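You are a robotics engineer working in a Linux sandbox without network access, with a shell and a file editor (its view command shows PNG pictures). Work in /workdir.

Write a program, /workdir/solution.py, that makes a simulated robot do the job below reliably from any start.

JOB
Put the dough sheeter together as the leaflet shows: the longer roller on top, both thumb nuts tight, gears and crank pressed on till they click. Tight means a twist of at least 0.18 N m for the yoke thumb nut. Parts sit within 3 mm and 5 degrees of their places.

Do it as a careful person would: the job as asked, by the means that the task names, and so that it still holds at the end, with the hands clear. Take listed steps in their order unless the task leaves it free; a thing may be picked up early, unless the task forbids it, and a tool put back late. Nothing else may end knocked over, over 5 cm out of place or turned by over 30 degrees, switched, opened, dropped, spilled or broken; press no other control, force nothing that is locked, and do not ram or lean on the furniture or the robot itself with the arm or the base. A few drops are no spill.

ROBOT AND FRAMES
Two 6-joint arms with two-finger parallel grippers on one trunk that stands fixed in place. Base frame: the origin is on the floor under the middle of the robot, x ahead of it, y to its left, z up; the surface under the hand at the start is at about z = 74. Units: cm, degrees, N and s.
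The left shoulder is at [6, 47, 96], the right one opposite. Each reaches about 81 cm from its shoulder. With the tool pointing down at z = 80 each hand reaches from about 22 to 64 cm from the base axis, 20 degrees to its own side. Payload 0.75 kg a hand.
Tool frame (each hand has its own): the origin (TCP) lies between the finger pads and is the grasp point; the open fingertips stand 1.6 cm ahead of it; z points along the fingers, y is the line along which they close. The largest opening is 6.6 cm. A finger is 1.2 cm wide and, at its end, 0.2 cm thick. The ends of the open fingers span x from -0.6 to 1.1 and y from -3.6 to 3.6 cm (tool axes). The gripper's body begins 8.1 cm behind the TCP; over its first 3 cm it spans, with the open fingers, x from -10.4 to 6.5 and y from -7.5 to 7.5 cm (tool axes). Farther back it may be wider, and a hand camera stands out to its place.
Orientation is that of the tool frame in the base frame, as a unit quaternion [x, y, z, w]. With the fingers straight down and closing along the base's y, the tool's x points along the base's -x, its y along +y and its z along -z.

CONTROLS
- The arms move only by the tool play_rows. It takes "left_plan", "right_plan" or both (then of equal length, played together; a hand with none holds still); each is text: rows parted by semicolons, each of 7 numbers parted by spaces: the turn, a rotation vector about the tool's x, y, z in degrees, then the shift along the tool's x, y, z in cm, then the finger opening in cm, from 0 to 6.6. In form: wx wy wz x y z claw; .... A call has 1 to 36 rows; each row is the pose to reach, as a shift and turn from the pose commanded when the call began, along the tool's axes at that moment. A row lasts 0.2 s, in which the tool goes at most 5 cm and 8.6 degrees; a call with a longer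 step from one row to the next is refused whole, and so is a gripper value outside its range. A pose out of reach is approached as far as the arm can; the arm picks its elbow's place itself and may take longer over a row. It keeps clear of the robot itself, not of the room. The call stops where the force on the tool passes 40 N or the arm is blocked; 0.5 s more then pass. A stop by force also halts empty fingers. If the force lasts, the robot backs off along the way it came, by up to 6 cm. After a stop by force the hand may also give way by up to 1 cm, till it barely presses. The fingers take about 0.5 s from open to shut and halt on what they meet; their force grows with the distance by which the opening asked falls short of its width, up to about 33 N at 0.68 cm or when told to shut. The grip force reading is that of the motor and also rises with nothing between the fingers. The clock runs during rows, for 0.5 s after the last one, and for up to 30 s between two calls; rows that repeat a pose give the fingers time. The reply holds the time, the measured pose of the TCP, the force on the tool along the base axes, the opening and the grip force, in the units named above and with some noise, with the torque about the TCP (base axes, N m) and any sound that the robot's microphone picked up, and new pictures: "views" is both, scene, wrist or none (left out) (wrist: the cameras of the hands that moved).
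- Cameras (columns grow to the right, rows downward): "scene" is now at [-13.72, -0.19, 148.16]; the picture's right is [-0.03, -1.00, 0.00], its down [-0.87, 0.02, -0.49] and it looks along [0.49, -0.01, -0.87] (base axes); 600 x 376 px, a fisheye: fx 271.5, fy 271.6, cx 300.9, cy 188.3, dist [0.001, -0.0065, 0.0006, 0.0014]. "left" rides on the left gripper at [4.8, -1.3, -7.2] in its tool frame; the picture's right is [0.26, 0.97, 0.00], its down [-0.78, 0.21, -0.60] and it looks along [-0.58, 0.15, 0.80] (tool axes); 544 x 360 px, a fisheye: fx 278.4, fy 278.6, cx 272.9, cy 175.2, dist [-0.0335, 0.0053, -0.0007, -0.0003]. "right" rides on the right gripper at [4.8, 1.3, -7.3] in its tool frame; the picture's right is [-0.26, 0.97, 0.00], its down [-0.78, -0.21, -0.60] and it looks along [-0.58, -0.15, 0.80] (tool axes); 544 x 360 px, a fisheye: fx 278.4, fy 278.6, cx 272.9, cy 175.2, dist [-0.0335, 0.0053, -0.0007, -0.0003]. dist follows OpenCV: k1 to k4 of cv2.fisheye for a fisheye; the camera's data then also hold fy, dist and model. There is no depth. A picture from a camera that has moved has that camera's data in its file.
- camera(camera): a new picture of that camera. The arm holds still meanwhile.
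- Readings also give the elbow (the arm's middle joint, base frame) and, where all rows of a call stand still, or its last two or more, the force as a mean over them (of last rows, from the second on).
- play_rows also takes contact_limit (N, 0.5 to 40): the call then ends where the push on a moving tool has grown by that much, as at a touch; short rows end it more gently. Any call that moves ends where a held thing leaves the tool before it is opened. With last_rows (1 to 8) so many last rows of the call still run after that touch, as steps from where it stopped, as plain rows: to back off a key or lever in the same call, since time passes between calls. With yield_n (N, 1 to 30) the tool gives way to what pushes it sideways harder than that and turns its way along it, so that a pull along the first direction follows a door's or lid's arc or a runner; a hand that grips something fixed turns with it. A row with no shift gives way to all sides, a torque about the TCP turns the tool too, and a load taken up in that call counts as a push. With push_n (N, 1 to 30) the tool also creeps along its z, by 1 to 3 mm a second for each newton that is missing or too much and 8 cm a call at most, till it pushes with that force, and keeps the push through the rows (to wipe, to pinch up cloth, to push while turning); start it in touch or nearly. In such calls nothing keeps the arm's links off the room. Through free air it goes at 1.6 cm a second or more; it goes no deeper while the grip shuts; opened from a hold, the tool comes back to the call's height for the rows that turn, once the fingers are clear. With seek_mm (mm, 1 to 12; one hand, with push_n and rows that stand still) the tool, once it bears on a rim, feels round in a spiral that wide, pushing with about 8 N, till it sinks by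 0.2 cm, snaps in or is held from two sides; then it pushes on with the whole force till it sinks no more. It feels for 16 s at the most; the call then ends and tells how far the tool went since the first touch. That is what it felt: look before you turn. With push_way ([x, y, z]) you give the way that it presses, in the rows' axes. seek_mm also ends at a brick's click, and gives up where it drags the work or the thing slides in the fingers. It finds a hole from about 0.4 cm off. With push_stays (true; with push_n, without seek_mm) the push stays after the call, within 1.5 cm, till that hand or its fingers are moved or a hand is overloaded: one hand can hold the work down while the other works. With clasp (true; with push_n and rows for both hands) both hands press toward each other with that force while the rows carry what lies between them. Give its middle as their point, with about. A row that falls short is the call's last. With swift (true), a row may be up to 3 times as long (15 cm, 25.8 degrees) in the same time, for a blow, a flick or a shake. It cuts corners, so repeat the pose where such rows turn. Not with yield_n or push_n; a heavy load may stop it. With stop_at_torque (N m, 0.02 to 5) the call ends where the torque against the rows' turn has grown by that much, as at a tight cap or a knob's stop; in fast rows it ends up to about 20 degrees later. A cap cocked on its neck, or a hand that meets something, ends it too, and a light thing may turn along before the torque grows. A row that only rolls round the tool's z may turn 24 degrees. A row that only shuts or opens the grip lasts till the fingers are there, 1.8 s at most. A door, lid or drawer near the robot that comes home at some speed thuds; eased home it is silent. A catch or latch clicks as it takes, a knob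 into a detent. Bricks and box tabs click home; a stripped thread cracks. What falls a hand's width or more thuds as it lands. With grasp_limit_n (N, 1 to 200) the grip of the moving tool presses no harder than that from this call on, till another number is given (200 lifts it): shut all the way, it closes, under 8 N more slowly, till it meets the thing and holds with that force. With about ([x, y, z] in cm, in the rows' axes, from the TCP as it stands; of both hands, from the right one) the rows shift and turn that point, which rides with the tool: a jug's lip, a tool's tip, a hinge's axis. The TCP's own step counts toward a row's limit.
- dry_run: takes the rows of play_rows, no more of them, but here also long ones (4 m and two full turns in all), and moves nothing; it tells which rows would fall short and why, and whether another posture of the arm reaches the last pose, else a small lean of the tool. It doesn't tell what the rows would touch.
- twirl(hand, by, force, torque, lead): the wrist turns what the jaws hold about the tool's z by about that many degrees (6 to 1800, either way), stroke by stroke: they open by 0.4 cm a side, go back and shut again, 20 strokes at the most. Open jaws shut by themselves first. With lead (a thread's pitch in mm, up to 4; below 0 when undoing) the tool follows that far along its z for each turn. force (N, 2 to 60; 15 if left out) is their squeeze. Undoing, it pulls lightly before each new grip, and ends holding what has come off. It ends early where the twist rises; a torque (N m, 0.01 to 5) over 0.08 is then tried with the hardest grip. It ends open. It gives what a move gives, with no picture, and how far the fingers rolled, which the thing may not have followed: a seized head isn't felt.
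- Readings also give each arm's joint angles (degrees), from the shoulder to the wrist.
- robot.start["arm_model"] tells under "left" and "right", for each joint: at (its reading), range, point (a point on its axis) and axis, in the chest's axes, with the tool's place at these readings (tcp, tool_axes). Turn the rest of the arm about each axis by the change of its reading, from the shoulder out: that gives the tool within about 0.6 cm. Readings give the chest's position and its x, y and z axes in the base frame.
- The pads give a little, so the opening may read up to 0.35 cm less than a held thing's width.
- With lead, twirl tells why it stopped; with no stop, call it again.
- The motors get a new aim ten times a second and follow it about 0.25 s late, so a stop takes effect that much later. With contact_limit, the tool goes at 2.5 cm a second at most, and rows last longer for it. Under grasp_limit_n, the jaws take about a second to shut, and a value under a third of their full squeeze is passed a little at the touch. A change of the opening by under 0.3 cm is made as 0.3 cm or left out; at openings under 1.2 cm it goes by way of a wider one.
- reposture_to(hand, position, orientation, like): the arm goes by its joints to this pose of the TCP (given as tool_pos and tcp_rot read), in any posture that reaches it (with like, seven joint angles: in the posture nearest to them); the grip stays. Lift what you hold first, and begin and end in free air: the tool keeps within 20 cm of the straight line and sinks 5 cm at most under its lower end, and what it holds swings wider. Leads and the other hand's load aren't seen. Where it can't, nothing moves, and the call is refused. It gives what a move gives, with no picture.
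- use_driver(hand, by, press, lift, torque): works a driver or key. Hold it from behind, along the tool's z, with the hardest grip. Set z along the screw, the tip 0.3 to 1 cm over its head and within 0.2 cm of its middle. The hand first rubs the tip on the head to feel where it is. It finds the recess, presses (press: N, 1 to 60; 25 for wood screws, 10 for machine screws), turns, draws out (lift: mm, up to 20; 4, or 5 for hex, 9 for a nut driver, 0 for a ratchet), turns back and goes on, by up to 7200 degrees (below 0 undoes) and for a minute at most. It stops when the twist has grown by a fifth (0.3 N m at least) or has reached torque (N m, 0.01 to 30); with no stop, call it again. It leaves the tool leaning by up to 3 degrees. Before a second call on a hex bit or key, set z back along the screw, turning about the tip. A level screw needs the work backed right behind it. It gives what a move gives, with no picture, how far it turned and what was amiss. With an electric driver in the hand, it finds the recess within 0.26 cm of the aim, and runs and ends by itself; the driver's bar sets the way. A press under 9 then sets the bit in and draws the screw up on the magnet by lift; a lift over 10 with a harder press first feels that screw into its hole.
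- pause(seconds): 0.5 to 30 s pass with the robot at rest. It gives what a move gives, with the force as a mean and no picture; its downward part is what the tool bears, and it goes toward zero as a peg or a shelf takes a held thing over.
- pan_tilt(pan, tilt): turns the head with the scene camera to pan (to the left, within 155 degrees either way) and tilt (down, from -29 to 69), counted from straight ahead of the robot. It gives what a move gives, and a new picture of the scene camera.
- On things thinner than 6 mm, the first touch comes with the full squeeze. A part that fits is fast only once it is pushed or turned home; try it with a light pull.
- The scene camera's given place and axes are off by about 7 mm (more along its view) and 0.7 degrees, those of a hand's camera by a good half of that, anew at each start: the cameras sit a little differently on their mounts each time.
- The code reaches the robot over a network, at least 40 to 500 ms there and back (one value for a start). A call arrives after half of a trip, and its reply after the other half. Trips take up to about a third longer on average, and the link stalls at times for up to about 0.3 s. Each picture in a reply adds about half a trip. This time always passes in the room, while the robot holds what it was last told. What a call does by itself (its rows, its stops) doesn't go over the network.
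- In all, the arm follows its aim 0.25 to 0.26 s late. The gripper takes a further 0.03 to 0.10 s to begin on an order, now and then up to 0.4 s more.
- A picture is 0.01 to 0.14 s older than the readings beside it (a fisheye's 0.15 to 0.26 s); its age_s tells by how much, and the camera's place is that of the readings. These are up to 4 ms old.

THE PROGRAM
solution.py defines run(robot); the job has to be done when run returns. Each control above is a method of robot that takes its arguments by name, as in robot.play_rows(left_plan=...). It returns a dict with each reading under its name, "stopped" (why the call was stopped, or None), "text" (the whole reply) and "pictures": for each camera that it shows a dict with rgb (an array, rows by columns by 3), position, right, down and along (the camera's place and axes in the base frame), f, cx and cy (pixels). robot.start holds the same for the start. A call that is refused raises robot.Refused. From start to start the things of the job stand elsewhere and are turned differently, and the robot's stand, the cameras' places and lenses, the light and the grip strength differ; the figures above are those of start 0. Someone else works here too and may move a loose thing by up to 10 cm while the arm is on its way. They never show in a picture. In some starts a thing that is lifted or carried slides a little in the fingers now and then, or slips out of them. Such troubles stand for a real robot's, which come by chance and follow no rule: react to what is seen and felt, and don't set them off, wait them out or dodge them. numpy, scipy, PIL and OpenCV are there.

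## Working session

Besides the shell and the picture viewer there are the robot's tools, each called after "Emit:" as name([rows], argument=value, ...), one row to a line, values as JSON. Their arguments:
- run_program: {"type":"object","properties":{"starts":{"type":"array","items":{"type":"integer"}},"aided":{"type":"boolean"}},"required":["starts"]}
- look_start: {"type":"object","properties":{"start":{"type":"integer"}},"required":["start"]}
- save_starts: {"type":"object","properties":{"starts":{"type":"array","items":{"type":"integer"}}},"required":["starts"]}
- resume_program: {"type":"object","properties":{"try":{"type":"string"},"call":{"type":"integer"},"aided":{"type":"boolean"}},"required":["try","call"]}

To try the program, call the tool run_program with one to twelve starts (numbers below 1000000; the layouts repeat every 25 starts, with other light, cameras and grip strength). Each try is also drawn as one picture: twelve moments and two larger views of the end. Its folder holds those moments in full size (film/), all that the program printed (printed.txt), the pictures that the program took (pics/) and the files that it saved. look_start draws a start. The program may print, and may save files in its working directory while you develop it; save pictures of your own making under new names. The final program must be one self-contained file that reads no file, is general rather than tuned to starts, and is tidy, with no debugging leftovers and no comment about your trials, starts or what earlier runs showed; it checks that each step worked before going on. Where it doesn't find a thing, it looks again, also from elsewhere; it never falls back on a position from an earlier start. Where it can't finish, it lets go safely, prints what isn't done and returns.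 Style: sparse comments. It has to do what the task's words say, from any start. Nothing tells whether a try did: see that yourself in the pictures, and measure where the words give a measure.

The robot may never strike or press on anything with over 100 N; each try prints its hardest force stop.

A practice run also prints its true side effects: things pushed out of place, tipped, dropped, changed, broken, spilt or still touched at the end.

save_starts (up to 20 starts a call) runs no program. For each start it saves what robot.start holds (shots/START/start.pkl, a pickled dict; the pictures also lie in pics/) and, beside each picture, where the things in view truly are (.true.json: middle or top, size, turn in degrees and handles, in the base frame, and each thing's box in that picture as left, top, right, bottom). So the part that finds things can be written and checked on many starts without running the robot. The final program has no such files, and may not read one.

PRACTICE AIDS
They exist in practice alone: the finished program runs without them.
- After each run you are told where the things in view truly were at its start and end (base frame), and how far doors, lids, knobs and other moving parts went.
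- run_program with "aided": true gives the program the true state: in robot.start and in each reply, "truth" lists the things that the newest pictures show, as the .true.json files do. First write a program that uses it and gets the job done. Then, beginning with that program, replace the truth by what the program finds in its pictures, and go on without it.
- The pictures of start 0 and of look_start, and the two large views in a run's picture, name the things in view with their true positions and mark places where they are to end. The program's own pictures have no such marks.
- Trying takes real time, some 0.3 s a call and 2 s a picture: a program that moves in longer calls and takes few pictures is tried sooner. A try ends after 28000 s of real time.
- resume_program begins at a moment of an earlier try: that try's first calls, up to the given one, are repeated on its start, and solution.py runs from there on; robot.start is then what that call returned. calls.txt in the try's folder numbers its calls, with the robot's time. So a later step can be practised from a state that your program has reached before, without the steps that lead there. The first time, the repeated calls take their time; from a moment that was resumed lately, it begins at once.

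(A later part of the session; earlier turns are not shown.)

Emit:
run_program(starts=[125,126,127,128,129,130,131,132,133,134,135,136])

```text
start 125: the program ran to its end; ended at 1684 s after 680 calls; force stops 0; side effects: none; picture: runs/051_start125/film.png
truly, at the start (base frame, cm): brass bottom bearing middle [28.8, 24.3, 74.7], turned 95.0 degrees; brass bottom bearing middle [27.6, 18.6, 74.7], turned 106.0 degrees; white middle bearing middle [52.1, 2.7, 75.9], turned 28.0 degrees; white middle bearing middle [23.3, -0.6, 75.9], turned 21.0 degrees; black top bearing middle [27.5, 10.7, 75.7], turned 163.0 degrees; black top bearing middle [61.3, 7.8, 75.7], turned -173.0 degrees; lower sheeter roller middle [42.8, 20.7, 76.6], turned 13.0 degrees; upper sheeter roller middle [50.5, 21.7, 76.6], turned -167.0 degrees; green sheeter yoke middle [50.6, -28.2, 74.5], turned -100.0 degrees; green sheeter yoke middle [37.8, -38.2, 74.5], turned -52.0 degrees; yoke thumb nut middle [66.1, -27.7, 74.6], turned -149.0 degrees; yoke thumb nut middle [43.8, -21.2, 74.6], turned 88.0 degrees; white sheeter gear middle [49.5, -54.8, 75.1], turned -161.0 degrees; red sheeter gear middle [32.7, -28.1, 75.1], turned 70.0 degrees; sheeter crank middle [57.7, -8.6, 75.0], turned 36.0 degrees; roller rest middle [46.4, 22.5, 74.7], turned -77.0 degrees
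truly, at the end (base frame, cm): black top bearing middle [40.0, 2.5, 87.0], turned -90.0 degrees; black top bearing middle [40.0, -12.4, 87.0], turned 90.0 degrees; lower sheeter roller middle [39.9, -5.9, 81.6], turned 0.0 degrees; upper sheeter roller middle [40.0, -6.7, 85.3], turned 180.0 degrees; green sheeter yoke middle [40.0, -12.4, 89.3], turned 90.0 degrees; green sheeter yoke middle [40.0, 2.3, 89.3], turned 90.0 degrees; yoke thumb nut middle [37.3, -12.4, 90.4], turned -24.0 degrees; yoke thumb nut middle [37.3, 2.4, 90.4], turned -4.0 degrees; white sheeter gear middle [39.9, -14.8, 81.6], turned 0.0 degrees; red sheeter gear middle [40.0, -14.8, 85.3], turned 180.0 degrees; sheeter crank middle [40.2, -18.9, 82.3], turned 0.0 degrees; roller rest middle [46.2, 22.5, 74.7], turned -77.0 degrees
SETBACK right middle bearing rm stopped: stopped in row 5 (left hand): the held thing left the tool call 188
SETBACK right top bearing m stopped: stopped in row 6 (right hand): the held thing left the tool call 297
  push crank [57.42 -8.64 75.01] 8.45 True ('right', array([-4.16, -6.81]), array([ 54.47, -14.66,  75.01])) call 338
  efforts 43.72 4.79
  push crank [57.42 -8.64 75.01] 8.67 False ('right', array([-6.55, -9.4 ]), array([ 50.24, -15.97,  75.01])) call 345
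  efforts 46.66 0.57
DONE
t 1684.2 cpu 127 views 121 MB 216

start 126: the program ran to its end; ended at 1988 s after 871 calls; force stops 0; side effects: none; picture: runs/051_start126/film.png
truly, at the start (base frame, cm): brass bottom bearing middle [38.8, 27.5, 74.7], turned -12.0 degrees; brass bottom bearing middle [39.9, -17.5, 74.7], turned 58.0 degrees; white middle bearing middle [42.4, -3.2, 75.9], turned -179.0 degrees; white middle bearing middle [44.6, 24.3, 75.9], turned 133.0 degrees; black top bearing middle [46.6, 38.9, 75.7], turned 37.0 degrees; black top bearing middle [63.3, 12.4, 75.7], turned 149.0 degrees; lower sheeter roller middle [57.0, 30.8, 76.6], turned -28.0 degrees; upper sheeter roller middle [63.4, 26.5, 76.6], turned 152.0 degrees; green sheeter yoke middle [67.5, -14.2, 74.5], turned 131.0 degrees; green sheeter yoke middle [51.8, -20.4, 74.5], turned -156.0 degrees; yoke thumb nut middle [58.9, -36.9, 74.6], turned 127.0 degrees; yoke thumb nut middle [52.8, -32.1, 74.6], turned -1.0 degrees; white sheeter gear middle [40.8, -29.4, 75.1], turned -159.0 degrees; red sheeter gear middle [62.5, -50.2, 75.1], turned 66.0 degrees; sheeter crank middle [63.8, -25.6, 75.0], turned 41.0 degrees
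truly, at the end (base frame, cm): brass bottom bearing middle [55.0, 2.4, 80.9], turned 90.0 degrees; brass bottom bearing middle [55.0, -12.4, 80.9], turned 90.0 degrees; white middle bearing middle [55.0, -12.4, 83.5], turned 90.0 degrees; white middle bearing middle [55.0, 2.4, 83.5], turned 90.0 degrees; black top bearing middle [55.0, 2.4, 87.0], turned 90.0 degrees; black top bearing middle [55.0, -12.4, 87.0], turned 90.0 degrees; lower sheeter roller middle [55.0, -5.9, 81.6], turned 0.0 degrees; upper sheeter roller middle [55.0, -6.7, 85.3], turned -180.0 degrees; green sheeter yoke middle [55.1, -12.4, 89.3], turned 90.0 degrees; green sheeter yoke middle [54.9, 2.4, 89.3], turned -90.0 degrees; yoke thumb nut middle [52.3, 2.4, 90.4], turned -122.0 degrees; yoke thumb nut middle [52.3, -12.4, 90.4], turned 90.0 degrees; sheeter crank middle [55.0, -18.9, 82.3], turned 50.0 degrees
  push yoke [ 67.03 -14.63  74.5 ] 10.24 True ('right', array([-2.82, -6.72]), array([ 63.18, -19.04,  74.5 ])) call 267
  efforts 44.76 45.18
  push yoke [ 67.03 -14.63  74.5 ] 13.94 False ('right', array([-6.21, -8.26]), array([ 60.89, -21.41,  74.5 ])) call 273
  efforts 43.21 36.43
  push yoke [ 61.49 -22.35  74.5 ] 0 True None call 280
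  push yoke [ 61.49 -22.35  74.5 ] 0 True None call 287
SETBACK right yoke  8 (right hand): the force on the tool changed by as much as was asked call 328
SETBACK right thumb nut the fingers did not get round the thumb nut call 611
SETBACK white gear the white gear is not gripped as meant call 799
DONE
t 1988.3 cpu 145 views 115 MB 220

start 127: the program ran to its end; ended at 1430 s after 553 calls; force stops 0; side effects: none; picture: runs/051_start127/film.png
truly, at the start (base frame, cm): brass bottom bearing middle [46.8, 14.6, 74.7], turned -78.0 degrees; brass bottom bearing middle [31.0, -5.7, 74.7], turned -73.0 degrees; white middle bearing middle [29.3, 11.7, 75.9], turned -89.0 degrees; white middle bearing middle [31.6, 38.5, 75.9], turned 113.0 degrees; black top bearing middle [24.7, 6.4, 75.7], turned 153.0 degrees; black top bearing middle [36.7, 17.9, 75.7], turned -102.0 degrees; lower sheeter roller middle [42.3, 31.1, 76.6], turned -16.0 degrees; upper sheeter roller middle [49.5, 28.3, 76.6], turned 164.0 degrees; green sheeter yoke middle [25.5, -5.3, 74.5], turned 5.0 degrees; green sheeter yoke middle [63.7, -29.9, 74.5], turned -17.0 degrees; yoke thumb nut middle [51.5, -35.4, 74.6], turned -130.0 degrees; yoke thumb nut middle [28.8, -40.3, 74.6], turned 61.0 degrees; white sheeter gear middle [44.2, -34.3, 75.1], turned 4.0 degrees; red sheeter gear middle [32.5, -27.9, 75.1], turned -46.0 degrees; sheeter crank middle [44.0, -21.3, 75.0], turned 130.0 degrees; roller rest middle [46.3, 31.0, 74.7], turned -106.0 degrees
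truly, at the end (base frame, cm): black top bearing middle [40.0, -7.4, 87.0], turned 90.0 degrees; black top bearing middle [40.0, 7.5, 87.0], turned 90.0 degrees; lower sheeter roller middle [40.0, -0.9, 81.6], turned 0.0 degrees; upper sheeter roller middle [40.0, -1.7, 85.3], turned -180.0 degrees; green sheeter yoke middle [40.0, -7.3, 89.3], turned -90.0 degrees; green sheeter yoke middle [40.1, 7.5, 89.3], turned -90.0 degrees; yoke thumb nut middle [37.3, 7.4, 90.4], turned -168.0 degrees; yoke thumb nut middle [37.3, -7.4, 90.4], turned -161.0 degrees; red sheeter gear middle [40.0, -9.8, 85.3], turned 0.0 degrees; sheeter crank middle [39.9, -13.9, 82.3], turned 180.0 degrees; roller rest middle [46.2, 31.0, 74.7], turned -106.0 degrees
DONE
t 1430.0 cpu 78 views 97 MB 220

start 128: the program ran to its end; ended at 2068 s after 869 calls; force stops 0; side effects: none; picture: runs/051_start128/film.png
truly, at the start (base frame, cm): brass bottom bearing middle [33.6, 6.5, 74.7], turned -162.0 degrees; brass bottom bearing middle [60.2, 8.6, 74.7], turned 63.0 degrees; white middle bearing middle [32.8, -1.3, 75.9], turned -161.0 degrees; white middle bearing middle [35.1, 14.6, 75.9], turned -11.0 degrees; black top bearing middle [44.6, 37.1, 75.7], turned 152.0 degrees; black top bearing middle [34.1, 34.5, 75.7], turned -118.0 degrees; lower sheeter roller middle [51.8, 33.9, 76.6], turned -10.0 degrees; upper sheeter roller middle [59.3, 31.8, 76.6], turned 170.0 degrees; green sheeter yoke middle [54.2, -31.6, 74.5], turned -61.0 degrees; green sheeter yoke middle [34.7, -13.2, 74.5], turned 32.0 degrees; yoke thumb nut middle [43.0, -32.4, 74.6], turned -82.0 degrees; yoke thumb nut middle [60.6, -37.6, 74.6], turned -69.0 degrees; white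 sheeter gear middle [53.3, -17.2, 75.1], turned 6.0 degrees; red sheeter gear middle [34.8, -30.6, 75.1], turned -85.0 degrees; sheeter crank middle [46.9, -45.2, 75.0], turned 175.0 degrees; roller rest middle [55.8, 34.1, 74.7], turned -100.0 degrees
truly, at the end (base frame, cm): brass bottom bearing middle [50.0, -7.4, 80.9], turned 90.0 degrees; white middle bearing middle [50.0, -7.4, 83.5], turned 90.0 degrees; white middle bearing middle [50.0, 7.5, 83.5], turned 90.0 degrees; black top bearing middle [50.0, 7.5, 87.0], turned -90.0 degrees; black top bearing middle [50.0, -7.4, 87.0], turned -90.0 degrees; lower sheeter roller middle [50.0, -0.9, 81.6], turned 0.0 degrees; upper sheeter roller middle [50.0, -1.7, 85.3], turned 180.0 degrees; green sheeter yoke middle [50.1, 7.4, 89.3], turned 90.0 degrees; green sheeter yoke middle [50.0, -7.4, 89.3], turned -90.0 degrees; yoke thumb nut middle [47.3, 7.4, 90.4], turned 57.0 degrees; yoke thumb nut middle [47.3, -7.4, 90.4], turned -113.0 degrees; white sheeter gear middle [49.9, -9.8, 81.6], turned 180.0 degrees; red sheeter gear middle [50.0, -9.7, 85.3], turned 0.0 degrees; sheeter crank middle [50.0, -13.9, 82.3], turned 178.0 degrees; roller rest middle [55.9, 34.1, 74.7], turned -100.0 degrees
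  push bottom bearing [60.46  8.69 74.7 ] 10.35 True ('left', array([-4.02,  5.58]), array([58.11, 13.17, 74.7 ])) call 82
  efforts 59.39 27.41
  push bottom bearing [60.46  8.69 74.7 ] 11.86 False ('left', array([-6.34,  6.71]), array([56.62, 14.1 , 74.7 ])) call 107
  efforts 50.93 16.12
DONE
t 2068.1 cpu 124 views 106 MB 220

start 129: the program ran to its end; ended at 1056 s after 338 calls; force stops 0; side effects: none; picture: runs/051_start129/film.png
truly, at the start (base frame, cm): brass bottom bearing middle [35.7, 2.2, 74.7], turned -3.0 degrees; brass bottom bearing middle [41.9, 22.2, 74.7], turned -6.0 degrees; white middle bearing middle [34.3, 10.0, 75.9], turned -147.0 degrees; white middle bearing middle [46.6, 42.9, 75.9], turned 83.0 degrees; black top bearing middle [34.6, 19.8, 75.7], turned -105.0 degrees; lower sheeter roller middle [58.2, 29.9, 76.6], turned -34.0 degrees; upper sheeter roller middle [64.1, 25.0, 76.6], turned 146.0 degrees; green sheeter yoke middle [46.3, -32.9, 74.5], turned 13.0 degrees; green sheeter yoke middle [57.3, -46.8, 74.5], turned 71.0 degrees; yoke thumb nut middle [38.8, -48.1, 74.6], turned 82.0 degrees; yoke thumb nut middle [40.1, -39.0, 74.6], turned -19.0 degrees; white sheeter gear middle [54.4, -21.8, 75.1], turned 89.0 degrees; red sheeter gear middle [62.6, -13.8, 75.1], turned 57.0 degrees; sheeter crank middle [75.5, -40.3, 75.0], turned -74.0 degrees; roller rest middle [61.9, 28.5, 74.7], turned -124.0 degrees
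truly, at the end (base frame, cm): brass bottom bearing middle [50.0, -12.4, 80.9], turned -90.0 degrees; white middle bearing middle [50.0, -12.4, 83.5], turned 90.0 degrees; black top bearing middle [50.0, 2.5, 87.0], turned 90.0 degrees; lower sheeter roller middle [50.0, -6.0, 81.6], turned 0.0 degrees; upper sheeter roller middle [50.1, -6.7, 85.3], turned 0.0 degrees; green sheeter yoke middle [43.7, 13.0, 74.5], turned -94.0 degrees; green sheeter yoke middle [57.3, -46.8, 74.5], turned 71.0 degrees; yoke thumb nut middle [38.8, -48.1, 74.6], turned 82.0 degrees; yoke thumb nut middle [40.1, -39.0, 74.6], turned -19.0 degrees; white sheeter gear middle [54.4, -21.8, 75.1], turned 89.0 degrees; red sheeter gear middle [62.6, -13.8, 75.1], turned 57.0 degrees; sheeter crank middle [75.5, -40.3, 75.0], turned -74.0 degrees
SETBACK right middle bearing the middle bearing is not gripped as meant call 195
  push top bearing [64.03 -2.01 75.7 ] 2.06 True ('left', array([-1.83, -6.16]), array([64.24, -5.38, 75.7 ])) call 282
  efforts inf inf
  push top bearing [64.03 -2.01 75.7 ] 1.67 False ('left', array([ 0.91, -3.52]), array([65.01, -4.06, 75.7 ])) call 303
  efforts inf inf
  push top bearing [65.16 -4.64 75.7 ] 1.29 False ('left', array([ 3.12, -1.67]), array([67.25, -5.83, 75.7 ])) call 316
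  efforts inf inf
  push top bearing [67.35 -5.85 75.7 ] 0 True None call 330
  push top bearing [67.35 -5.85 75.7 ] 0 True None call 336
SETBACK right top bearing the top bearing cannot be reached call 336
  push top bearing [67.35 -5.85 75.7 ] 0 True None call 336
SETBACK right top bearing the top bearing cannot be reached call 336
  push top bearing [67.35 -5.85 75.7 ] 0 True None call 336
SETBACK right top bearing the top bearing cannot be reached call 336
SETBACK right top bearing the top bearing cannot be reached call 336
SETBACK right top bearing the top bearing cannot be reached call 336
SETBACK right top bearing the top bearing cannot be reached call 336
SETBACK right top bearing the top bearing cannot be reached call 336
FAILED Setback('the top bearing cannot be reached') call 336
t 1056.2 cpu 146 views 86 MB 219

start 130: the program ran to its end; ended at 1582 s after 624 calls; force stops 0; side effects: none; picture: runs/051_start130/film.png
truly, at the start (base frame, cm): brass bottom bearing middle [46.7, 4.2, 74.7], turned -158.0 degrees; brass bottom bearing middle [33.1, -7.5, 74.7], turned -116.0 degrees; white middle bearing middle [38.9, 29.2, 75.9], turned 0.0 degrees; white middle bearing middle [35.8, 4.5, 75.9], turned -167.0 degrees; black top bearing middle [36.5, 21.8, 75.7], turned 156.0 degrees; black top bearing middle [33.0, -1.9, 75.7], turned 6.0 degrees; lower sheeter roller middle [52.9, 19.5, 76.6], turned 12.0 degrees; upper sheeter roller middle [60.6, 20.4, 76.6], turned -168.0 degrees; green sheeter yoke middle [47.8, -45.2, 74.5], turned 170.0 degrees; green sheeter yoke middle [61.2, -32.8, 74.5], turned -165.0 degrees; yoke thumb nut middle [41.6, -41.6, 74.6], turned -99.0 degrees; yoke thumb nut middle [50.8,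 -27.0, 74.6], turned 174.0 degrees; white sheeter gear middle [29.3, -28.3, 75.1], turned 159.0 degrees; red sheeter gear middle [31.5, -18.7, 75.1], turned -174.0 degrees; sheeter crank middle [60.7, -17.8, 75.0], turned -121.0 degrees; roller rest middle [56.5, 21.2, 74.7], turned -78.0 degrees
truly, at the end (base frame, cm): brass bottom bearing middle [45.0, -2.6, 80.9], turned -90.0 degrees; black top bearing middle [45.0, -17.4, 87.0], turned 90.0 degrees; black top bearing middle [45.0, -2.6, 87.0], turned -90.0 degrees; lower sheeter roller middle [45.0, -10.9, 81.6], turned 0.0 degrees; upper sheeter roller middle [45.0, -11.7, 85.3], turned 180.0 degrees; green sheeter yoke middle [45.0, -2.6, 89.3], turned -90.0 degrees; green sheeter yoke middle [45.0, -17.4, 89.3], turned -90.0 degrees; yoke thumb nut middle [42.3, -2.6, 90.4], turned 178.0 degrees; yoke thumb nut middle [42.3, -17.4, 90.4], turned -104.0 degrees; white sheeter gear middle [45.0, -19.8, 81.6], turned 180.0 degrees; red sheeter gear middle [45.0, -19.8, 85.3], turned 180.0 degrees; sheeter crank middle [45.0, -23.9, 82.3], turned 7.0 degrees
DONE
t 1581.4 cpu 81 views 95 MB 215

start 131: the program ran to its end; ended at 1588 s after 567 calls; force stops 0; side effects: none; picture: runs/051_start131/film.png
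truly, at the start (base frame, cm): brass bottom bearing middle [29.4, 39.0, 74.7], turned -30.0 degrees; brass bottom bearing middle [30.0, 46.4, 74.7], turned -77.0 degrees; white middle bearing middle [30.5, -5.6, 75.9], turned -84.0 degrees; white middle bearing middle [51.1, 19.7, 75.9], turned 86.0 degrees; black top bearing middle [37.2, 25.5, 75.7], turned -46.0 degrees; black top bearing middle [47.2, 25.0, 75.7], turned -148.0 degrees; lower sheeter roller middle [44.9, 41.9, 76.6], turned 8.0 degrees; upper sheeter roller middle [52.6, 42.3, 76.6], turned -172.0 degrees; green sheeter yoke middle [54.4, -38.8, 74.5], turned -11.0 degrees; green sheeter yoke middle [54.7, -13.5, 74.5], turned 156.0 degrees; yoke thumb nut middle [31.4, -15.5, 74.6], turned -33.0 degrees; yoke thumb nut middle [50.7, -31.5, 74.6], turned 89.0 degrees; white sheeter gear middle [51.0, -21.7, 75.1], turned -177.0 degrees; red sheeter gear middle [37.1, -28.5, 75.1], turned 76.0 degrees; sheeter crank middle [41.0, -8.4, 75.0], turned 49.0 degrees
truly, at the end (base frame, cm): brass bottom bearing middle [40.0, 2.6, 80.9], turned 90.0 degrees; white middle bearing middle [40.0, 2.5, 83.5], turned -90.0 degrees; black top bearing middle [40.0, 2.6, 87.0], turned 90.0 degrees; black top bearing middle [40.0, 17.4, 87.0], turned -90.0 degrees; lower sheeter roller middle [40.0, 9.1, 81.6], turned 0.0 degrees; upper sheeter roller middle [40.0, 8.3, 85.3], turned -180.0 degrees; green sheeter yoke middle [39.9, 17.4, 89.3], turned -90.0 degrees; green sheeter yoke middle [40.1, 2.6, 89.3], turned 90.0 degrees; yoke thumb nut middle [37.3, 17.4, 90.4], turned 39.0 degrees; yoke thumb nut middle [37.3, 2.6, 90.4], turned 29.0 degrees; white sheeter gear middle [40.0, 0.2, 81.6],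 turned -180.0 degrees; red sheeter gear middle [40.0, 0.2, 85.3], turned -180.0 degrees; sheeter crank middle [40.0, -3.9, 82.3], turned 179.0 degrees; roller rest middle [48.6, 43.4, 74.7], turned -82.0 degrees
DONE
t 1587.3 cpu 90 views 99 MB 210

start 132: the program ran to its end; ended at 1300 s after 517 calls; force stops 0; side effects: none; picture: runs/051_start132/film.png
truly, at the start (base frame, cm): brass bottom bearing middle [23.0, 42.3, 74.7], turned -58.0 degrees; white middle bearing middle [27.3, 60.0, 75.9], turned -63.0 degrees; white middle bearing middle [24.8, 34.5, 75.9], turned -93.0 degrees; black top bearing middle [29.9, 22.8, 75.7], turned -62.0 degrees; black top bearing middle [54.0, 30.2, 75.7], turned -87.0 degrees; lower sheeter roller middle [37.2, 46.8, 76.6], turned 11.0 degrees; upper sheeter roller middle [44.9, 47.5, 76.6], turned -169.0 degrees; green sheeter yoke middle [28.6, -11.0, 74.5], turned 146.0 degrees; green sheeter yoke middle [45.3, 0.3, 74.5], turned 159.0 degrees; yoke thumb nut middle [37.1, 0.3, 74.6], turned -6.0 degrees; yoke thumb nut middle [26.1, -1.5, 74.6], turned 48.0 degrees; white sheeter gear middle [42.0, -22.0, 75.1], turned 3.0 degrees; red sheeter gear middle [28.4, 8.2, 75.1], turned 33.0 degrees; sheeter crank middle [50.3, -13.0, 75.0], turned 115.0 degrees; roller rest middle [40.8, 48.4, 74.7], turned -79.0 degrees
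truly, at the end (base frame, cm): white middle bearing middle [40.0, 12.6, 83.5], turned 90.0 degrees; black top bearing middle [40.0, 27.5, 87.0], turned -90.0 degrees; black top bearing middle [40.0, 12.6, 87.0], turned -90.0 degrees; lower sheeter roller middle [40.0, 19.1, 81.6], turned 0.0 degrees; upper sheeter roller middle [40.0, 18.3, 85.3], turned 0.0 degrees; green sheeter yoke middle [40.0, 27.4, 89.3], turned 90.0 degrees; green sheeter yoke middle [40.1, 12.6, 89.3], turned 90.0 degrees; yoke thumb nut middle [37.3, 12.6, 90.4], turned 55.0 degrees; yoke thumb nut middle [37.3, 27.4, 90.4], turned 131.0 degrees; white sheeter gear middle [40.0, 10.3, 81.6], turned -180.0 degrees; red sheeter gear middle [40.0, 10.3, 85.3], turned 180.0 degrees; sheeter crank middle [40.9, 6.1, 88.1], turned 0.0 degrees; roller rest middle [40.6, 48.4, 74.7], turned -79.0 degrees
DONE
t 1299.5 cpu 72 views 92 MB 220

start 133: the program ran to its end; ended at 2022 s after 747 calls; force stops 0; side effects: none; picture: runs/051_start133/film.png
truly, at the start (base frame, cm): brass bottom bearing middle [38.3, 14.5, 74.7], turned 152.0 degrees; brass bottom bearing middle [28.4, -6.4, 74.7], turned 124.0 degrees; white middle bearing middle [27.7, 39.1, 75.9], turned 57.0 degrees; white middle bearing middle [40.1, 36.2, 75.9], turned -74.0 degrees; black top bearing middle [27.2, 25.2, 75.7], turned -137.0 degrees; black top bearing middle [46.6, 12.7, 75.7], turned 51.0 degrees; lower sheeter roller middle [54.9, 21.8, 76.6], turned 2.0 degrees; upper sheeter roller middle [62.6, 21.3, 76.6], turned -178.0 degrees; green sheeter yoke middle [39.3, -31.2, 74.5], turned 126.0 degrees; yoke thumb nut middle [61.3, -41.2, 74.6], turned -73.0 degrees; yoke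 thumb nut middle [66.8, -9.9, 74.6], turned -160.0 degrees; white sheeter gear middle [41.9, -21.1, 75.1], turned -75.0 degrees; red sheeter gear middle [31.0, -29.2, 75.1], turned -72.0 degrees; sheeter crank middle [35.9, -44.1, 75.0], turned -135.0 degrees; roller rest middle [58.7, 22.8, 74.7], turned -88.0 degrees
truly, at the end (base frame, cm): black top bearing middle [45.0, 7.4, 87.0], turned 90.0 degrees; black top bearing middle [45.0, -7.4, 87.0], turned 90.0 degrees; lower sheeter roller middle [45.0, -0.9, 81.6], turned 180.0 degrees; upper sheeter roller middle [45.0, -1.7, 85.3], turned 180.0 degrees; green sheeter yoke middle [45.0, -7.4, 89.3], turned 91.0 degrees; green sheeter yoke middle [45.0, 7.4, 89.3], turned 91.0 degrees; yoke thumb nut middle [42.3, 7.4, 90.4], turned 76.0 degrees; yoke thumb nut middle [42.3, -7.4, 90.4], turned 129.0 degrees; white sheeter gear middle [45.0, -9.8, 81.6], turned 180.0 degrees; red sheeter gear middle [44.9, -9.8, 85.3], turned 0.0 degrees; sheeter crank middle [44.9, -13.9, 82.3], turned 179.0 degrees
  push yoke [60.81 -2.01 74.5 ] 4.48 True ('left', array([ 0.49, -3.87]), array([61.03, -5.2 , 74.5 ])) call 267
  efforts 44.89 35.94
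  push yoke [60.81 -2.01 74.5 ] 4.89 False ('left', array([ 1.53, -3.81]), array([61.12, -5.42, 74.5 ])) call 287
  efforts 43.74 38.22
  push yoke [61.02 -5.17 74.5 ] 6.69 True ('right', array([ -3.97, -10.4 ]), array([ 60.06, -12.32,  74.5 ])) call 299
  efforts 39.38 40.28
  push yoke [61.02 -5.17 74.5 ] 10.93 False ('right', array([-4.35, -8.63]), array([ 60.64, -12.5 ,  74.5 ])) call 327
  efforts 40.87 41.31
  push yoke [ 59.43 -11.05  74.5 ] 10.43 False ('right', array([ -2.38, -11.4 ]), array([ 56.37, -20.21,  74.5 ])) call 340
  efforts 44.78 12.95
DONE
t 2021.4 cpu 165 views 134 MB 211

start 134: the program ran to its end; ended at 1734 s after 707 calls; force stops 0; side effects: none; picture: runs/051_start134/film.png
truly, at the start (base frame, cm): brass bottom bearing middle [32.2, 26.6, 74.7], turned 85.0 degrees; brass bottom bearing middle [25.8, 4.9, 74.7], turned 105.0 degrees; white middle bearing middle [26.7, 41.5, 75.9], turned -173.0 degrees; white middle bearing middle [56.3, 22.1, 75.9], turned -46.0 degrees; black top bearing middle [24.1, 17.1, 75.7], turned -137.0 degrees; black top bearing middle [32.5, 15.0, 75.7], turned 85.0 degrees; lower sheeter roller middle [41.6, 23.4, 76.6], turned 0.0 degrees; upper sheeter roller middle [49.3, 22.6, 76.6], turned 180.0 degrees; green sheeter yoke middle [42.3, -25.1, 74.5], turned 58.0 degrees; green sheeter yoke middle [49.8, -14.4, 74.5], turned -165.0 degrees; yoke thumb nut middle [49.8, -39.7, 74.6], turned 46.0 degrees; yoke thumb nut middle [29.4, -34.9, 74.6], turned 137.0 degrees; white sheeter gear middle [28.7, -14.7, 75.1], turned 143.0 degrees; red sheeter gear middle [54.8, -22.9, 75.1], turned 16.0 degrees; sheeter crank middle [33.5, -25.1, 75.0], turned -95.0 degrees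; roller rest middle [45.4, 24.3, 74.7], turned -90.0 degrees
truly, at the end (base frame, cm): black top bearing middle [40.0, -7.4, 87.0], turned -90.0 degrees; black top bearing middle [40.0, 7.4, 87.0], turned -90.0 degrees; lower sheeter roller middle [40.0, -0.9, 81.6], turned 0.0 degrees; upper sheeter roller middle [40.0, -1.7, 85.3], turned -180.0 degrees; green sheeter yoke middle [40.0, 7.5, 89.3], turned -90.0 degrees; green sheeter yoke middle [40.0, -7.4, 89.3], turned 90.0 degrees; yoke thumb nut middle [37.3, 7.4, 90.4], turned 13.0 degrees; yoke thumb nut middle [37.3, -7.4, 90.4], turned -151.0 degrees; white sheeter gear middle [40.0, -9.8, 81.6], turned -180.0 degrees; red sheeter gear middle [40.0, -9.8, 85.3], turned 0.0 degrees; sheeter crank middle [40.0, -13.9, 82.3], turned 177.0 degrees; roller rest middle [45.3, 24.3, 74.7], turned -90.0 degrees
SETBACK right middle bearing rm stopped: stopped in row 8 (left hand): the held thing left the tool call 226
SETBACK right middle bearing the middle bearing is not gripped as meant call 247
DONE
t 1733.8 cpu 131 views 130 MB 221

start 135: the program ran to its end; ended at 1558 s after 629 calls; force stops 0; side effects: none; picture: runs/051_start135/film.png
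truly, at the start (base frame, cm): brass bottom bearing middle [29.5, 24.8, 74.7], turned 178.0 degrees; brass bottom bearing middle [32.9, 15.5, 74.7], turned -16.0 degrees; white middle bearing middle [40.5, 26.7, 75.9], turned 54.0 degrees; white middle bearing middle [34.2, 20.7, 75.9], turned -91.0 degrees; black top bearing middle [30.3, 48.7, 75.7], turned -140.0 degrees; black top bearing middle [66.7, 25.5, 75.7], turned -170.0 degrees; lower sheeter roller middle [49.2, 36.3, 76.6], turned -9.0 degrees; upper sheeter roller middle [56.7, 34.5, 76.6], turned 171.0 degrees; green sheeter yoke middle [32.5, -12.3, 74.5], turned 118.0 degrees; green sheeter yoke middle [59.6, -14.1, 74.5], turned 79.0 degrees; yoke thumb nut middle [28.4, -20.0, 74.6], turned 28.0 degrees; yoke thumb nut middle [66.4, -26.6, 74.6], turned 0.0 degrees; white sheeter gear middle [32.1, 3.0, 75.1], turned -77.0 degrees; red sheeter gear middle [48.4, -27.5, 75.1], turned -153.0 degrees; sheeter crank middle [46.5, -13.6, 75.0], turned -9.0 degrees; roller rest middle [53.2, 36.7, 74.7], turned -99.0 degrees
truly, at the end (base frame, cm): black top bearing middle [45.0, 12.4, 87.0], turned 90.0 degrees; black top bearing middle [45.0, -2.4, 87.0], turned -90.0 degrees; lower sheeter roller middle [45.0, 4.1, 81.6], turned 0.0 degrees; upper sheeter roller middle [45.0, 3.3, 85.3], turned 180.0 degrees; green sheeter yoke middle [45.1, 12.4, 89.3], turned -91.0 degrees; green sheeter yoke middle [45.0, -2.3, 89.3], turned 90.0 degrees; yoke thumb nut middle [42.3, 12.4, 90.4], turned 108.0 degrees; yoke thumb nut middle [42.3, -2.4, 90.4], turned 27.0 degrees; white sheeter gear middle [45.0, -4.8, 81.6], turned 180.0 degrees; red sheeter gear middle [44.9, -4.8, 85.3], turned 0.0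 degrees; sheeter crank middle [44.9, -8.9, 82.3], turned 177.0 degrees; roller rest middle [53.4, 36.6, 74.7], turned -99.0 degrees
DONE
t 1558.3 cpu 88 views 95 MB 220

start 136: the program ran to its end; ended at 1461 s after 579 calls; force stops 0; side effects: none; picture: runs/051_start136/film.png
truly, at the start (base frame, cm): brass bottom bearing middle [49.4, 11.4, 74.7], turned 56.0 degrees; brass bottom bearing middle [23.9, 18.5, 74.7], turned 42.0 degrees; white middle bearing middle [25.2, -4.6, 75.9], turned 27.0 degrees; white middle bearing middle [28.3, 49.9, 75.9], turned 99.0 degrees; black top bearing middle [24.2, 31.5, 75.7], turned -140.0 degrees; black top bearing middle [22.4, 49.2, 75.7], turned -20.0 degrees; lower sheeter roller middle [34.2, 32.5, 76.6], turned 7.0 degrees; upper sheeter roller middle [41.9, 32.7, 76.6], turned -173.0 degrees; green sheeter yoke middle [23.7, 3.8, 74.5], turned 168.0 degrees; green sheeter yoke middle [51.3, -39.7, 74.5], turned -21.0 degrees; yoke thumb nut middle [47.4, -15.9, 74.6], turned -91.0 degrees; yoke thumb nut middle [55.5, -18.7, 74.6], turned -79.0 degrees; white sheeter gear middle [41.6, -26.2, 75.1], turned -81.0 degrees; red sheeter gear middle [38.9, -40.3, 75.1], turned 145.0 degrees; sheeter crank middle [34.3, -15.5, 75.0], turned 52.0 degrees; roller rest middle [37.9, 33.9, 74.7], turned -83.0 degrees
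truly, at the end (base frame, cm): black top bearing middle [35.0, 12.4, 87.0], turned -90.0 degrees; black top bearing middle [35.0, -2.4, 87.0], turned -90.0 degrees; lower sheeter roller middle [35.0, 4.0, 81.6], turned 0.0 degrees; upper sheeter roller middle [35.0, 3.3, 85.3], turned 180.0 degrees; green sheeter yoke middle [35.1, 12.4, 89.3], turned 90.0 degrees; green sheeter yoke middle [35.0, -2.3, 89.3], turned 90.0 degrees; yoke thumb nut middle [32.3, 12.4, 90.4], turned 24.0 degrees; yoke thumb nut middle [32.3, -2.4, 90.4], turned -4.0 degrees; white sheeter gear middle [34.9, -4.8, 81.5], turned 0.0 degrees; red sheeter gear middle [35.0, -4.8, 85.3], turned 0.0 degrees; sheeter crank middle [36.4, -8.9, 82.7], turned 0.0 degrees; roller rest middle [37.9, 33.9, 74.7], turned -83.0 degrees
  push yoke [24.04  3.5  74.5 ] 2.5 True ('right', array([5.13, 0.17]), array([27.83,  3.25, 74.5 ])) call 290
  efforts 38.65 inf
DONE
t 1461.3 cpu 129 views 108 MB 206
```

```bash
cd /workdir; cat solution.py; cat dev/h9.py; cat dev/h5.py; cat src/50_room.py
```

```text
import sys; sys.path.insert(0,'/workdir/dev')
from exp import *
def run(robot):
    job(start(robot))
from h6 import *
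ims=[]
for k in eval(sys.argv[1]):
  w,p=case(k);m=Map(w,p,10);K=w.kinds['yoke'];im=m.scene(f'{k} {p.kind.name}');seat=[s for s in w.seats if s.kind is p.kind][-1]
  for step in range(int(sys.argv[4])):
    t=time.time();pl=Pusher(w,p);t1=time.time()-t;res=[]
    for tilt in eval(sys.argv[3]):
        if tilt is None: res.append((pl.by_finger(),None,None));continue
        g=grip_poses([0,-3,0.3],np.sign(tilt)*X,-Z,np.array([tilt]))[0]
        for arm in w.arms: res.append((pl.by_rake(arm,K,inverse(g),1.8),g,tilt))
    push,g,tilt=max(res,key=lambda r:r[0].gain);txt=' '.join('%.1f'%r[0].gain for r in res);far=pl.remoteness(p.pose);cost=np.inf
    if push.stops:
        p.pose=push.pose;cost=Planner(w,p).fetch(seat)[0];txt+=f' cost after {cost:.0f}'
        m.dots(carry(push.pose,p.kind.outline),(255,0,255))
        for T,col in zip(push.stops[1:3],((255,0,0),(0,0,255))):
            if g is not None: m.dots(carry(T@inverse(g),K.outline),col,0)
        txt+=f' {push.arm.hand} z {push.stops[1][:3,2].round(1)} rake {g is not None and (push.stops[1]@inverse(g))[:3,1].round(1)} move {(push.stops[2]-push.stops[1])[:2,3].round(1)}'
    print(k,p.kind.name,'far %.1f |'%far,txt,'%.0f/%.0f s'%(t1,time.time()-t),flush=True)
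    if cost<36 or not push.stops: break
  ims.append(m.im);cv2.imwrite('../tmp/'+sys.argv[2]+'.png',tile(list(ims),4))
from rp import *
lib.say=lambda *a:None
CASES=(('032_start4','s7','top bearing',(64,-2)),('032_start8','s9','yoke',(61,-2)),('035_start24','s9','yoke',(54,7)),('035_start23','s7','top bearing',(64,-1)),('030_start3','s1','bottom bearing',(60,9)),('035_start0','s14','crank',(57,-8)),('034_start14','s2','yoke',(64,5)),('034_start18','s1','crank',(64,-12)),('034_start18','s1','top bearing',(61,3)),('032_start21','s4','middle bearing',(55,-15)),('032_start17','s9','yoke',(23,-13)),('035_start11','s7','yoke',(24,4)),('032_start1','s2','yoke',(67,-14)),('035_start13','s4','middle bearing',(60,12)))
def case(k):
    run,ck,name,at=CASES[k]
    w=resume(f'{run}/ck_{ck}.pkl',None);c=w.loose(w.kinds[name]);w.mishaps=[]
    return w,min(c,key=lambda p:norm(p.centre[:2]-at))
if __name__=='__main__':
  for k in eval(sys.argv[1]):
    w,p=case(k);t=time.time();pl=Planner(w,p);seat=[s for s in w.seats if s.kind is p.kind][-1]
    cost,a,b=pl.fetch(seat)
    print(k,CASES[k][0],p.kind.name,p.centre.round(1),'frame',w.frame[:2,3].round(),'yaw',round(untwist(p.pose)[5]),'ease',round(pl.ease(p.centre),3),'cost',np.round(cost),a and (a.arm.hand,round(float(a.grip.costs)),round(a.cost),a.tool[:3,2].round(1)),round(time.time()-t),'s',flush=True)


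# ---------------------------------------------------------------- keeping clear

TABLE = 74.0
CLUTTER = 4.6


@dataclass
class Bulk:
    """A box, or a cylinder along its z."""
    pose: np.ndarray
    half: np.ndarray
    round: bool = False

    def at(self, T):
        return Bulk(T @ self.pose, self.half, self.round)


def crate(xs, ys, zs):
    ends = np.array([xs, ys, zs], float)
    return Bulk(shift(ends.mean(1)), np.abs(ends[:, 1] - ends[:, 0]) / 2)


def rod(radius, a, b):
    a, b = np.asarray(a, float), np.asarray(b, float)
    along = unit(b - a)
    across = unit(np.cross(along, X if abs(along[0]) < 0.9 else Y))
    return Bulk(rigid(np.column_stack([across, np.cross(along, across), along]), (a + b) / 2),
                np.array([radius, 1e3, norm(b - a) / 2]), True)


def frame_bulk():
    bulk = [crate((-6, 6), (-10, 10), (0, 1.7)), crate((-4, -3.2), (-6.6, 6.6), (0, 4.3)),
            crate((0, 7.05), (-6.6, 6.6), (-0.4, 0)).at(shift([3.2, 0, 8.9]) @ spin(Y, -14))]
    for s in SIDES:
        ys = (s * 6.6, s * 8.2)
        bulk += [crate((-4, 4), ys, (0, SLOT_FLOOR))] + [crate((t * 1.25, t * 4), ys, (0, POST_TOP)) for t in SIDES]
        bulk += [rod(0.3, (x, s * CHEEK, 14), (x, s * CHEEK, top)) for x, top in ((-STUD, STUD_TOP), (STUD, 15.8))]
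    return bulk


def leaflet_bulk():
    return [crate((-0.4, 10), (-21.3, 21.3), (-0.5, 30)).at(BOARD)]


def skin(corners, step):
    """Points on the faces of a solid, given by its corners as block() orders them."""
    c = np.reshape(corners, (2, 2, 2, 3))
    counts = [int(norm(np.diff(c, axis=k), axis=-1).max() / step) + 2 for k in range(3)]
    t = lattice(*[np.linspace(0, 1, n) for n in counts])
    t = t[((t == 0) | (t == 1)).any(1)]
    u, v, w = (np.c_[1 - t[:, k], t[:, k]] for k in range(3))
    return np.einsum('ni,nj,nk,ijkc->nc', u, v, w, c)


class Body:
    """Small balls on the hand and on what it holds, in tool axes, grouped for a quick first test."""

    def __init__(self, opening, held=None):
        balls = [(skin(block(*size), 1.0), 0.45) for size in (
            ((-1.9, 1.9), (-7.5, 7.5), (-10.2, -7.4)), ((4.3, 6.4), (-2.1, 2.1), (-9, -7.3)),
            ((1.9, 4.3), (-1.3, 1.3), (-8.9, -8.2)), ((-10.6, -5.8), (-2.2, 2.2), (-14, -9)),
            ((-5.8, 2.4), (-2, 2), (-14, -10)), ((-3.3, 2.6), (-3.8, 3.8), (-17.5, -12.5)),
            ((-2.8, 2.9), (opening / 2 + 0.8, opening / 2 + 2.7), (-7.4, -4.2)),
            ((-2.8, 2.9), (-opening / 2 - 2.7, -opening / 2 - 0.8), (-7.4, -4.2)))]
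        for side in SIDES:
            blade = finger_solids(opening, side)[0].reshape(3, 4, 3)
            for levels, step, radius in ((blade[:2], 0.4, 0.03), (blade[1:], 0.7, 0.2)):
                balls.append((skin(np.stack(levels, 1), step), radius))
        if held is not None:
            balls.append((held, 0.1))
        balls = np.vstack([np.c_[points, np.full(len(points), radius)] for points, radius in balls])
        groups = [balls]
        while len(groups) < 96:
            group = groups.pop(int(np.argmax([len(g) * np.ptp(g[:, :3], axis=0).max() for g in groups])))
            order = group[:, np.ptp(group[:, :3], axis=0).argmax()].argsort()
            groups += np.array_split(group[order], 2)
        most = max(map(len, groups))
        self.balls = np.array([np.resize(g, (most, 4)) for g in groups])
        self.centres = self.balls[..., :3].mean(1)
        self.radii = (norm(self.balls[..., :3] - self.centres[:, None], axis=2) + self.balls[..., 3]).max(1)


@functools.lru_cache(maxsize=None)
def hand_body(opening):
    return Body(opening)


class Obstacles:
    def __init__(self, bulk):
        self.back = inverse(np.array([b.pose for b in bulk]))
        self.half = np.array([b.half for b in bulk])
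        self.round = np.array([b.round for b in bulk])

    def distance(self, points, which):
        """From points (n, m, 3) to the n bulks named by which."""
        p = np.abs(carry(self.back[which], points))
        p[..., 0] = np.where(self.round[which, None], np.hypot(p[..., 0], p[..., 1]), p[..., 0])
        p -= self.half[which, None]
        return norm(np.maximum(p, 0), axis=-1) + np.minimum(p.max(-1), 0)

    def nearest(self, points):
        """From each point to the nearest bulk."""
        flat, every = points.reshape(1, -1, 3), np.arange(len(self.half))
        chunks = np.array_split(flat, flat.shape[1] * len(every) // 200000 + 1, axis=1)
        return np.concatenate([self.distance(chunk, every).min(0) for chunk in chunks]).reshape(points.shape[:-1])

    def hides(self, eye, points, grow):
        """Whether the box round any bulk, grown a little, lies between the eye and each point."""
        start = carry(self.back, eye)[:, None]
        half = np.where(self.round[:, None], self.half[:, [0, 0, 2]], self.half)[:, None] + grow
        rate = 1 / (carry(self.back, points) - start + 1e-9)
        a, b = (-half - start) * rate, (half - start) * rate
        return (np.minimum(a, b).max(-1, initial=0) < np.maximum(a, b).min(-1, initial=1)).any(0)

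    def hand_gap(self, body, tools, enough):
        gaps = np.full(len(tools), float(enough))
        for first in range(0, len(tools), 32):
            T = tools[first:first + 32]
            every = np.arange(len(self.half))
            near = every[self.distance(carry(T, -6 * Z)[None], every).min(1) < 24 + enough]
            centres = carry(T, body.centres).reshape(1, -1, 3)
            rough = self.distance(centres, near).reshape(len(near), len(T), len(body.radii)) - body.radii
            sure = (rough + 2 * body.radii).min((0, 2), initial=enough)
            which, k, group = np.nonzero(rough < sure[:, None])
            balls = body.balls[group]
            fine = self.distance(carry(T[k], balls[..., :3]), near[which]) - balls[..., 3]
            np.minimum.at(gaps, first + k, fine.min(1))
        return gaps

    def gap(self, chain, body, q, enough=3.0):
        """The least distance of hand, wrist and forearm to anything, for each posture."""
        _, _, elbow, *_, tool = chain.links(np.reshape(q, (-1, 6)))
        spine = carry(elbow, np.linspace(0, FOREARM, 9)[:, None] * Z)
        return np.minimum(self.nearest(spine).min(1) - 4.2, self.hand_gap(body, tool, enough))


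def arm_bulk(arm):
    _, upper, elbow, wrist, *_, tool = arm.chain.links(arm.q)
    return [rod(5, upper[:3, 3], elbow[:3, 3]), rod(5, elbow[:3, 3], carry(wrist, np.zeros(3))),
            crate((-11, 7), (-8, 8), (-25, 3)).at(tool)]


def joint_line(a, b):
    return np.linspace(a, b, int((np.abs(b - a) / [1.5, 1.5, 2, 4, 4, 7]).max()) + 2)


def find_route(chain, body, load, obstacles, start, goal, margin, rng):
    """Joint angles from start to goal through free air, with the gap at each."""
    ends, tools = obstacles.gap(chain, body, [start, goal], margin + 2), chain.tool([start, goal])
    heaviest = max(LIFT_LIMIT, shoulder_torque(start, load) + 0.1)
    if ends[1] < 0:
        raise Setback('there is no room for the hand')

    def needed(q):
        away = norm((chain.tool(q)[:, None] - tools)[..., :3, 3], axis=2)
        return np.minimum(margin, (ends - 0.15 + 0.25 * np.maximum(0, away - 1)).min(1))

    def leg(a, b):
        path = joint_line(a, b)
        if b[1] < a[1] - 0.5 and shoulder_torque(path, load).max() > heaviest:
            return None
        least = needed(path)
        if (obstacles.gap(chain, body, path[::4], margin) < least[::4]).any():
            return None
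        gaps = obstacles.gap(chain, body, path, margin + 2)
        return (path, gaps) if (gaps >= least).all() else None

    def waypoints(wide):
        """Postures above the straight way, and others that draw back from its ends."""
        q = start + np.clip(rng.uniform(-0.25, 1.25, (40, 1)), 0, 1) * (goal - start)
        lift = wide * (rng.uniform(0, 25, (40, 1)) * Z + rng.normal(0, 5, (40, 3)))
        q = np.where(rng.random((40, 1)) < 0.5, chain.joints(shift(lift) @ chain.tool(q)),
                     q + wide * (rng.normal(0, 12, (40, 6)) - 20 * np.eye(6)[1]))
        up, back = rng.uniform(0, 14, (2, 12, 2, 1))
        q = np.vstack([q, *chain.joints(shift(up * Z + rng.normal(0, 3 * wide, (12, 2, 3))) @ tools @ shift(-0.7 * back * Z))])
        q = q[slack(q) > 0]
        return q[obstacles.gap(chain, body, q, margin) >= margin] if len(q) else q

    for wide in (0, 0.3, 0.6, 1, 1, 1.5, 1.5, 1, 2):
        nodes, legs = np.vstack([start, goal, *(waypoints(wide) if wide else ())]), {}
        cost = travel(nodes[:, None], nodes[None]) + 0.3
        for _ in range(40):
            ahead = cost[:, 1].copy()
            ahead[1] = 0
            for _ in range(4):
                ahead = np.minimum(ahead, (cost + ahead).min(1))
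            if not np.isfinite(ahead[0]):
                break
            stops = [0]
            while stops[-1] != 1:
                stops.append(int((cost[stops[-1]] + ahead).argmin()))
            for pair in zip(stops, stops[1:]):
                if pair not in legs:
                    legs[pair] = leg(*nodes[list(pair)])
                if legs[pair] is None:
                    cost[pair] = np.inf
                    cost[pair[0]] *= 1.15
                    cost[:, pair[1]] *= 1.15
                    break
            else:
                return [np.concatenate(part) for part in zip(*(legs[pair] for pair in zip(stops, stops[1:])))]
    raise Setback('there is no free way for the arm')
```

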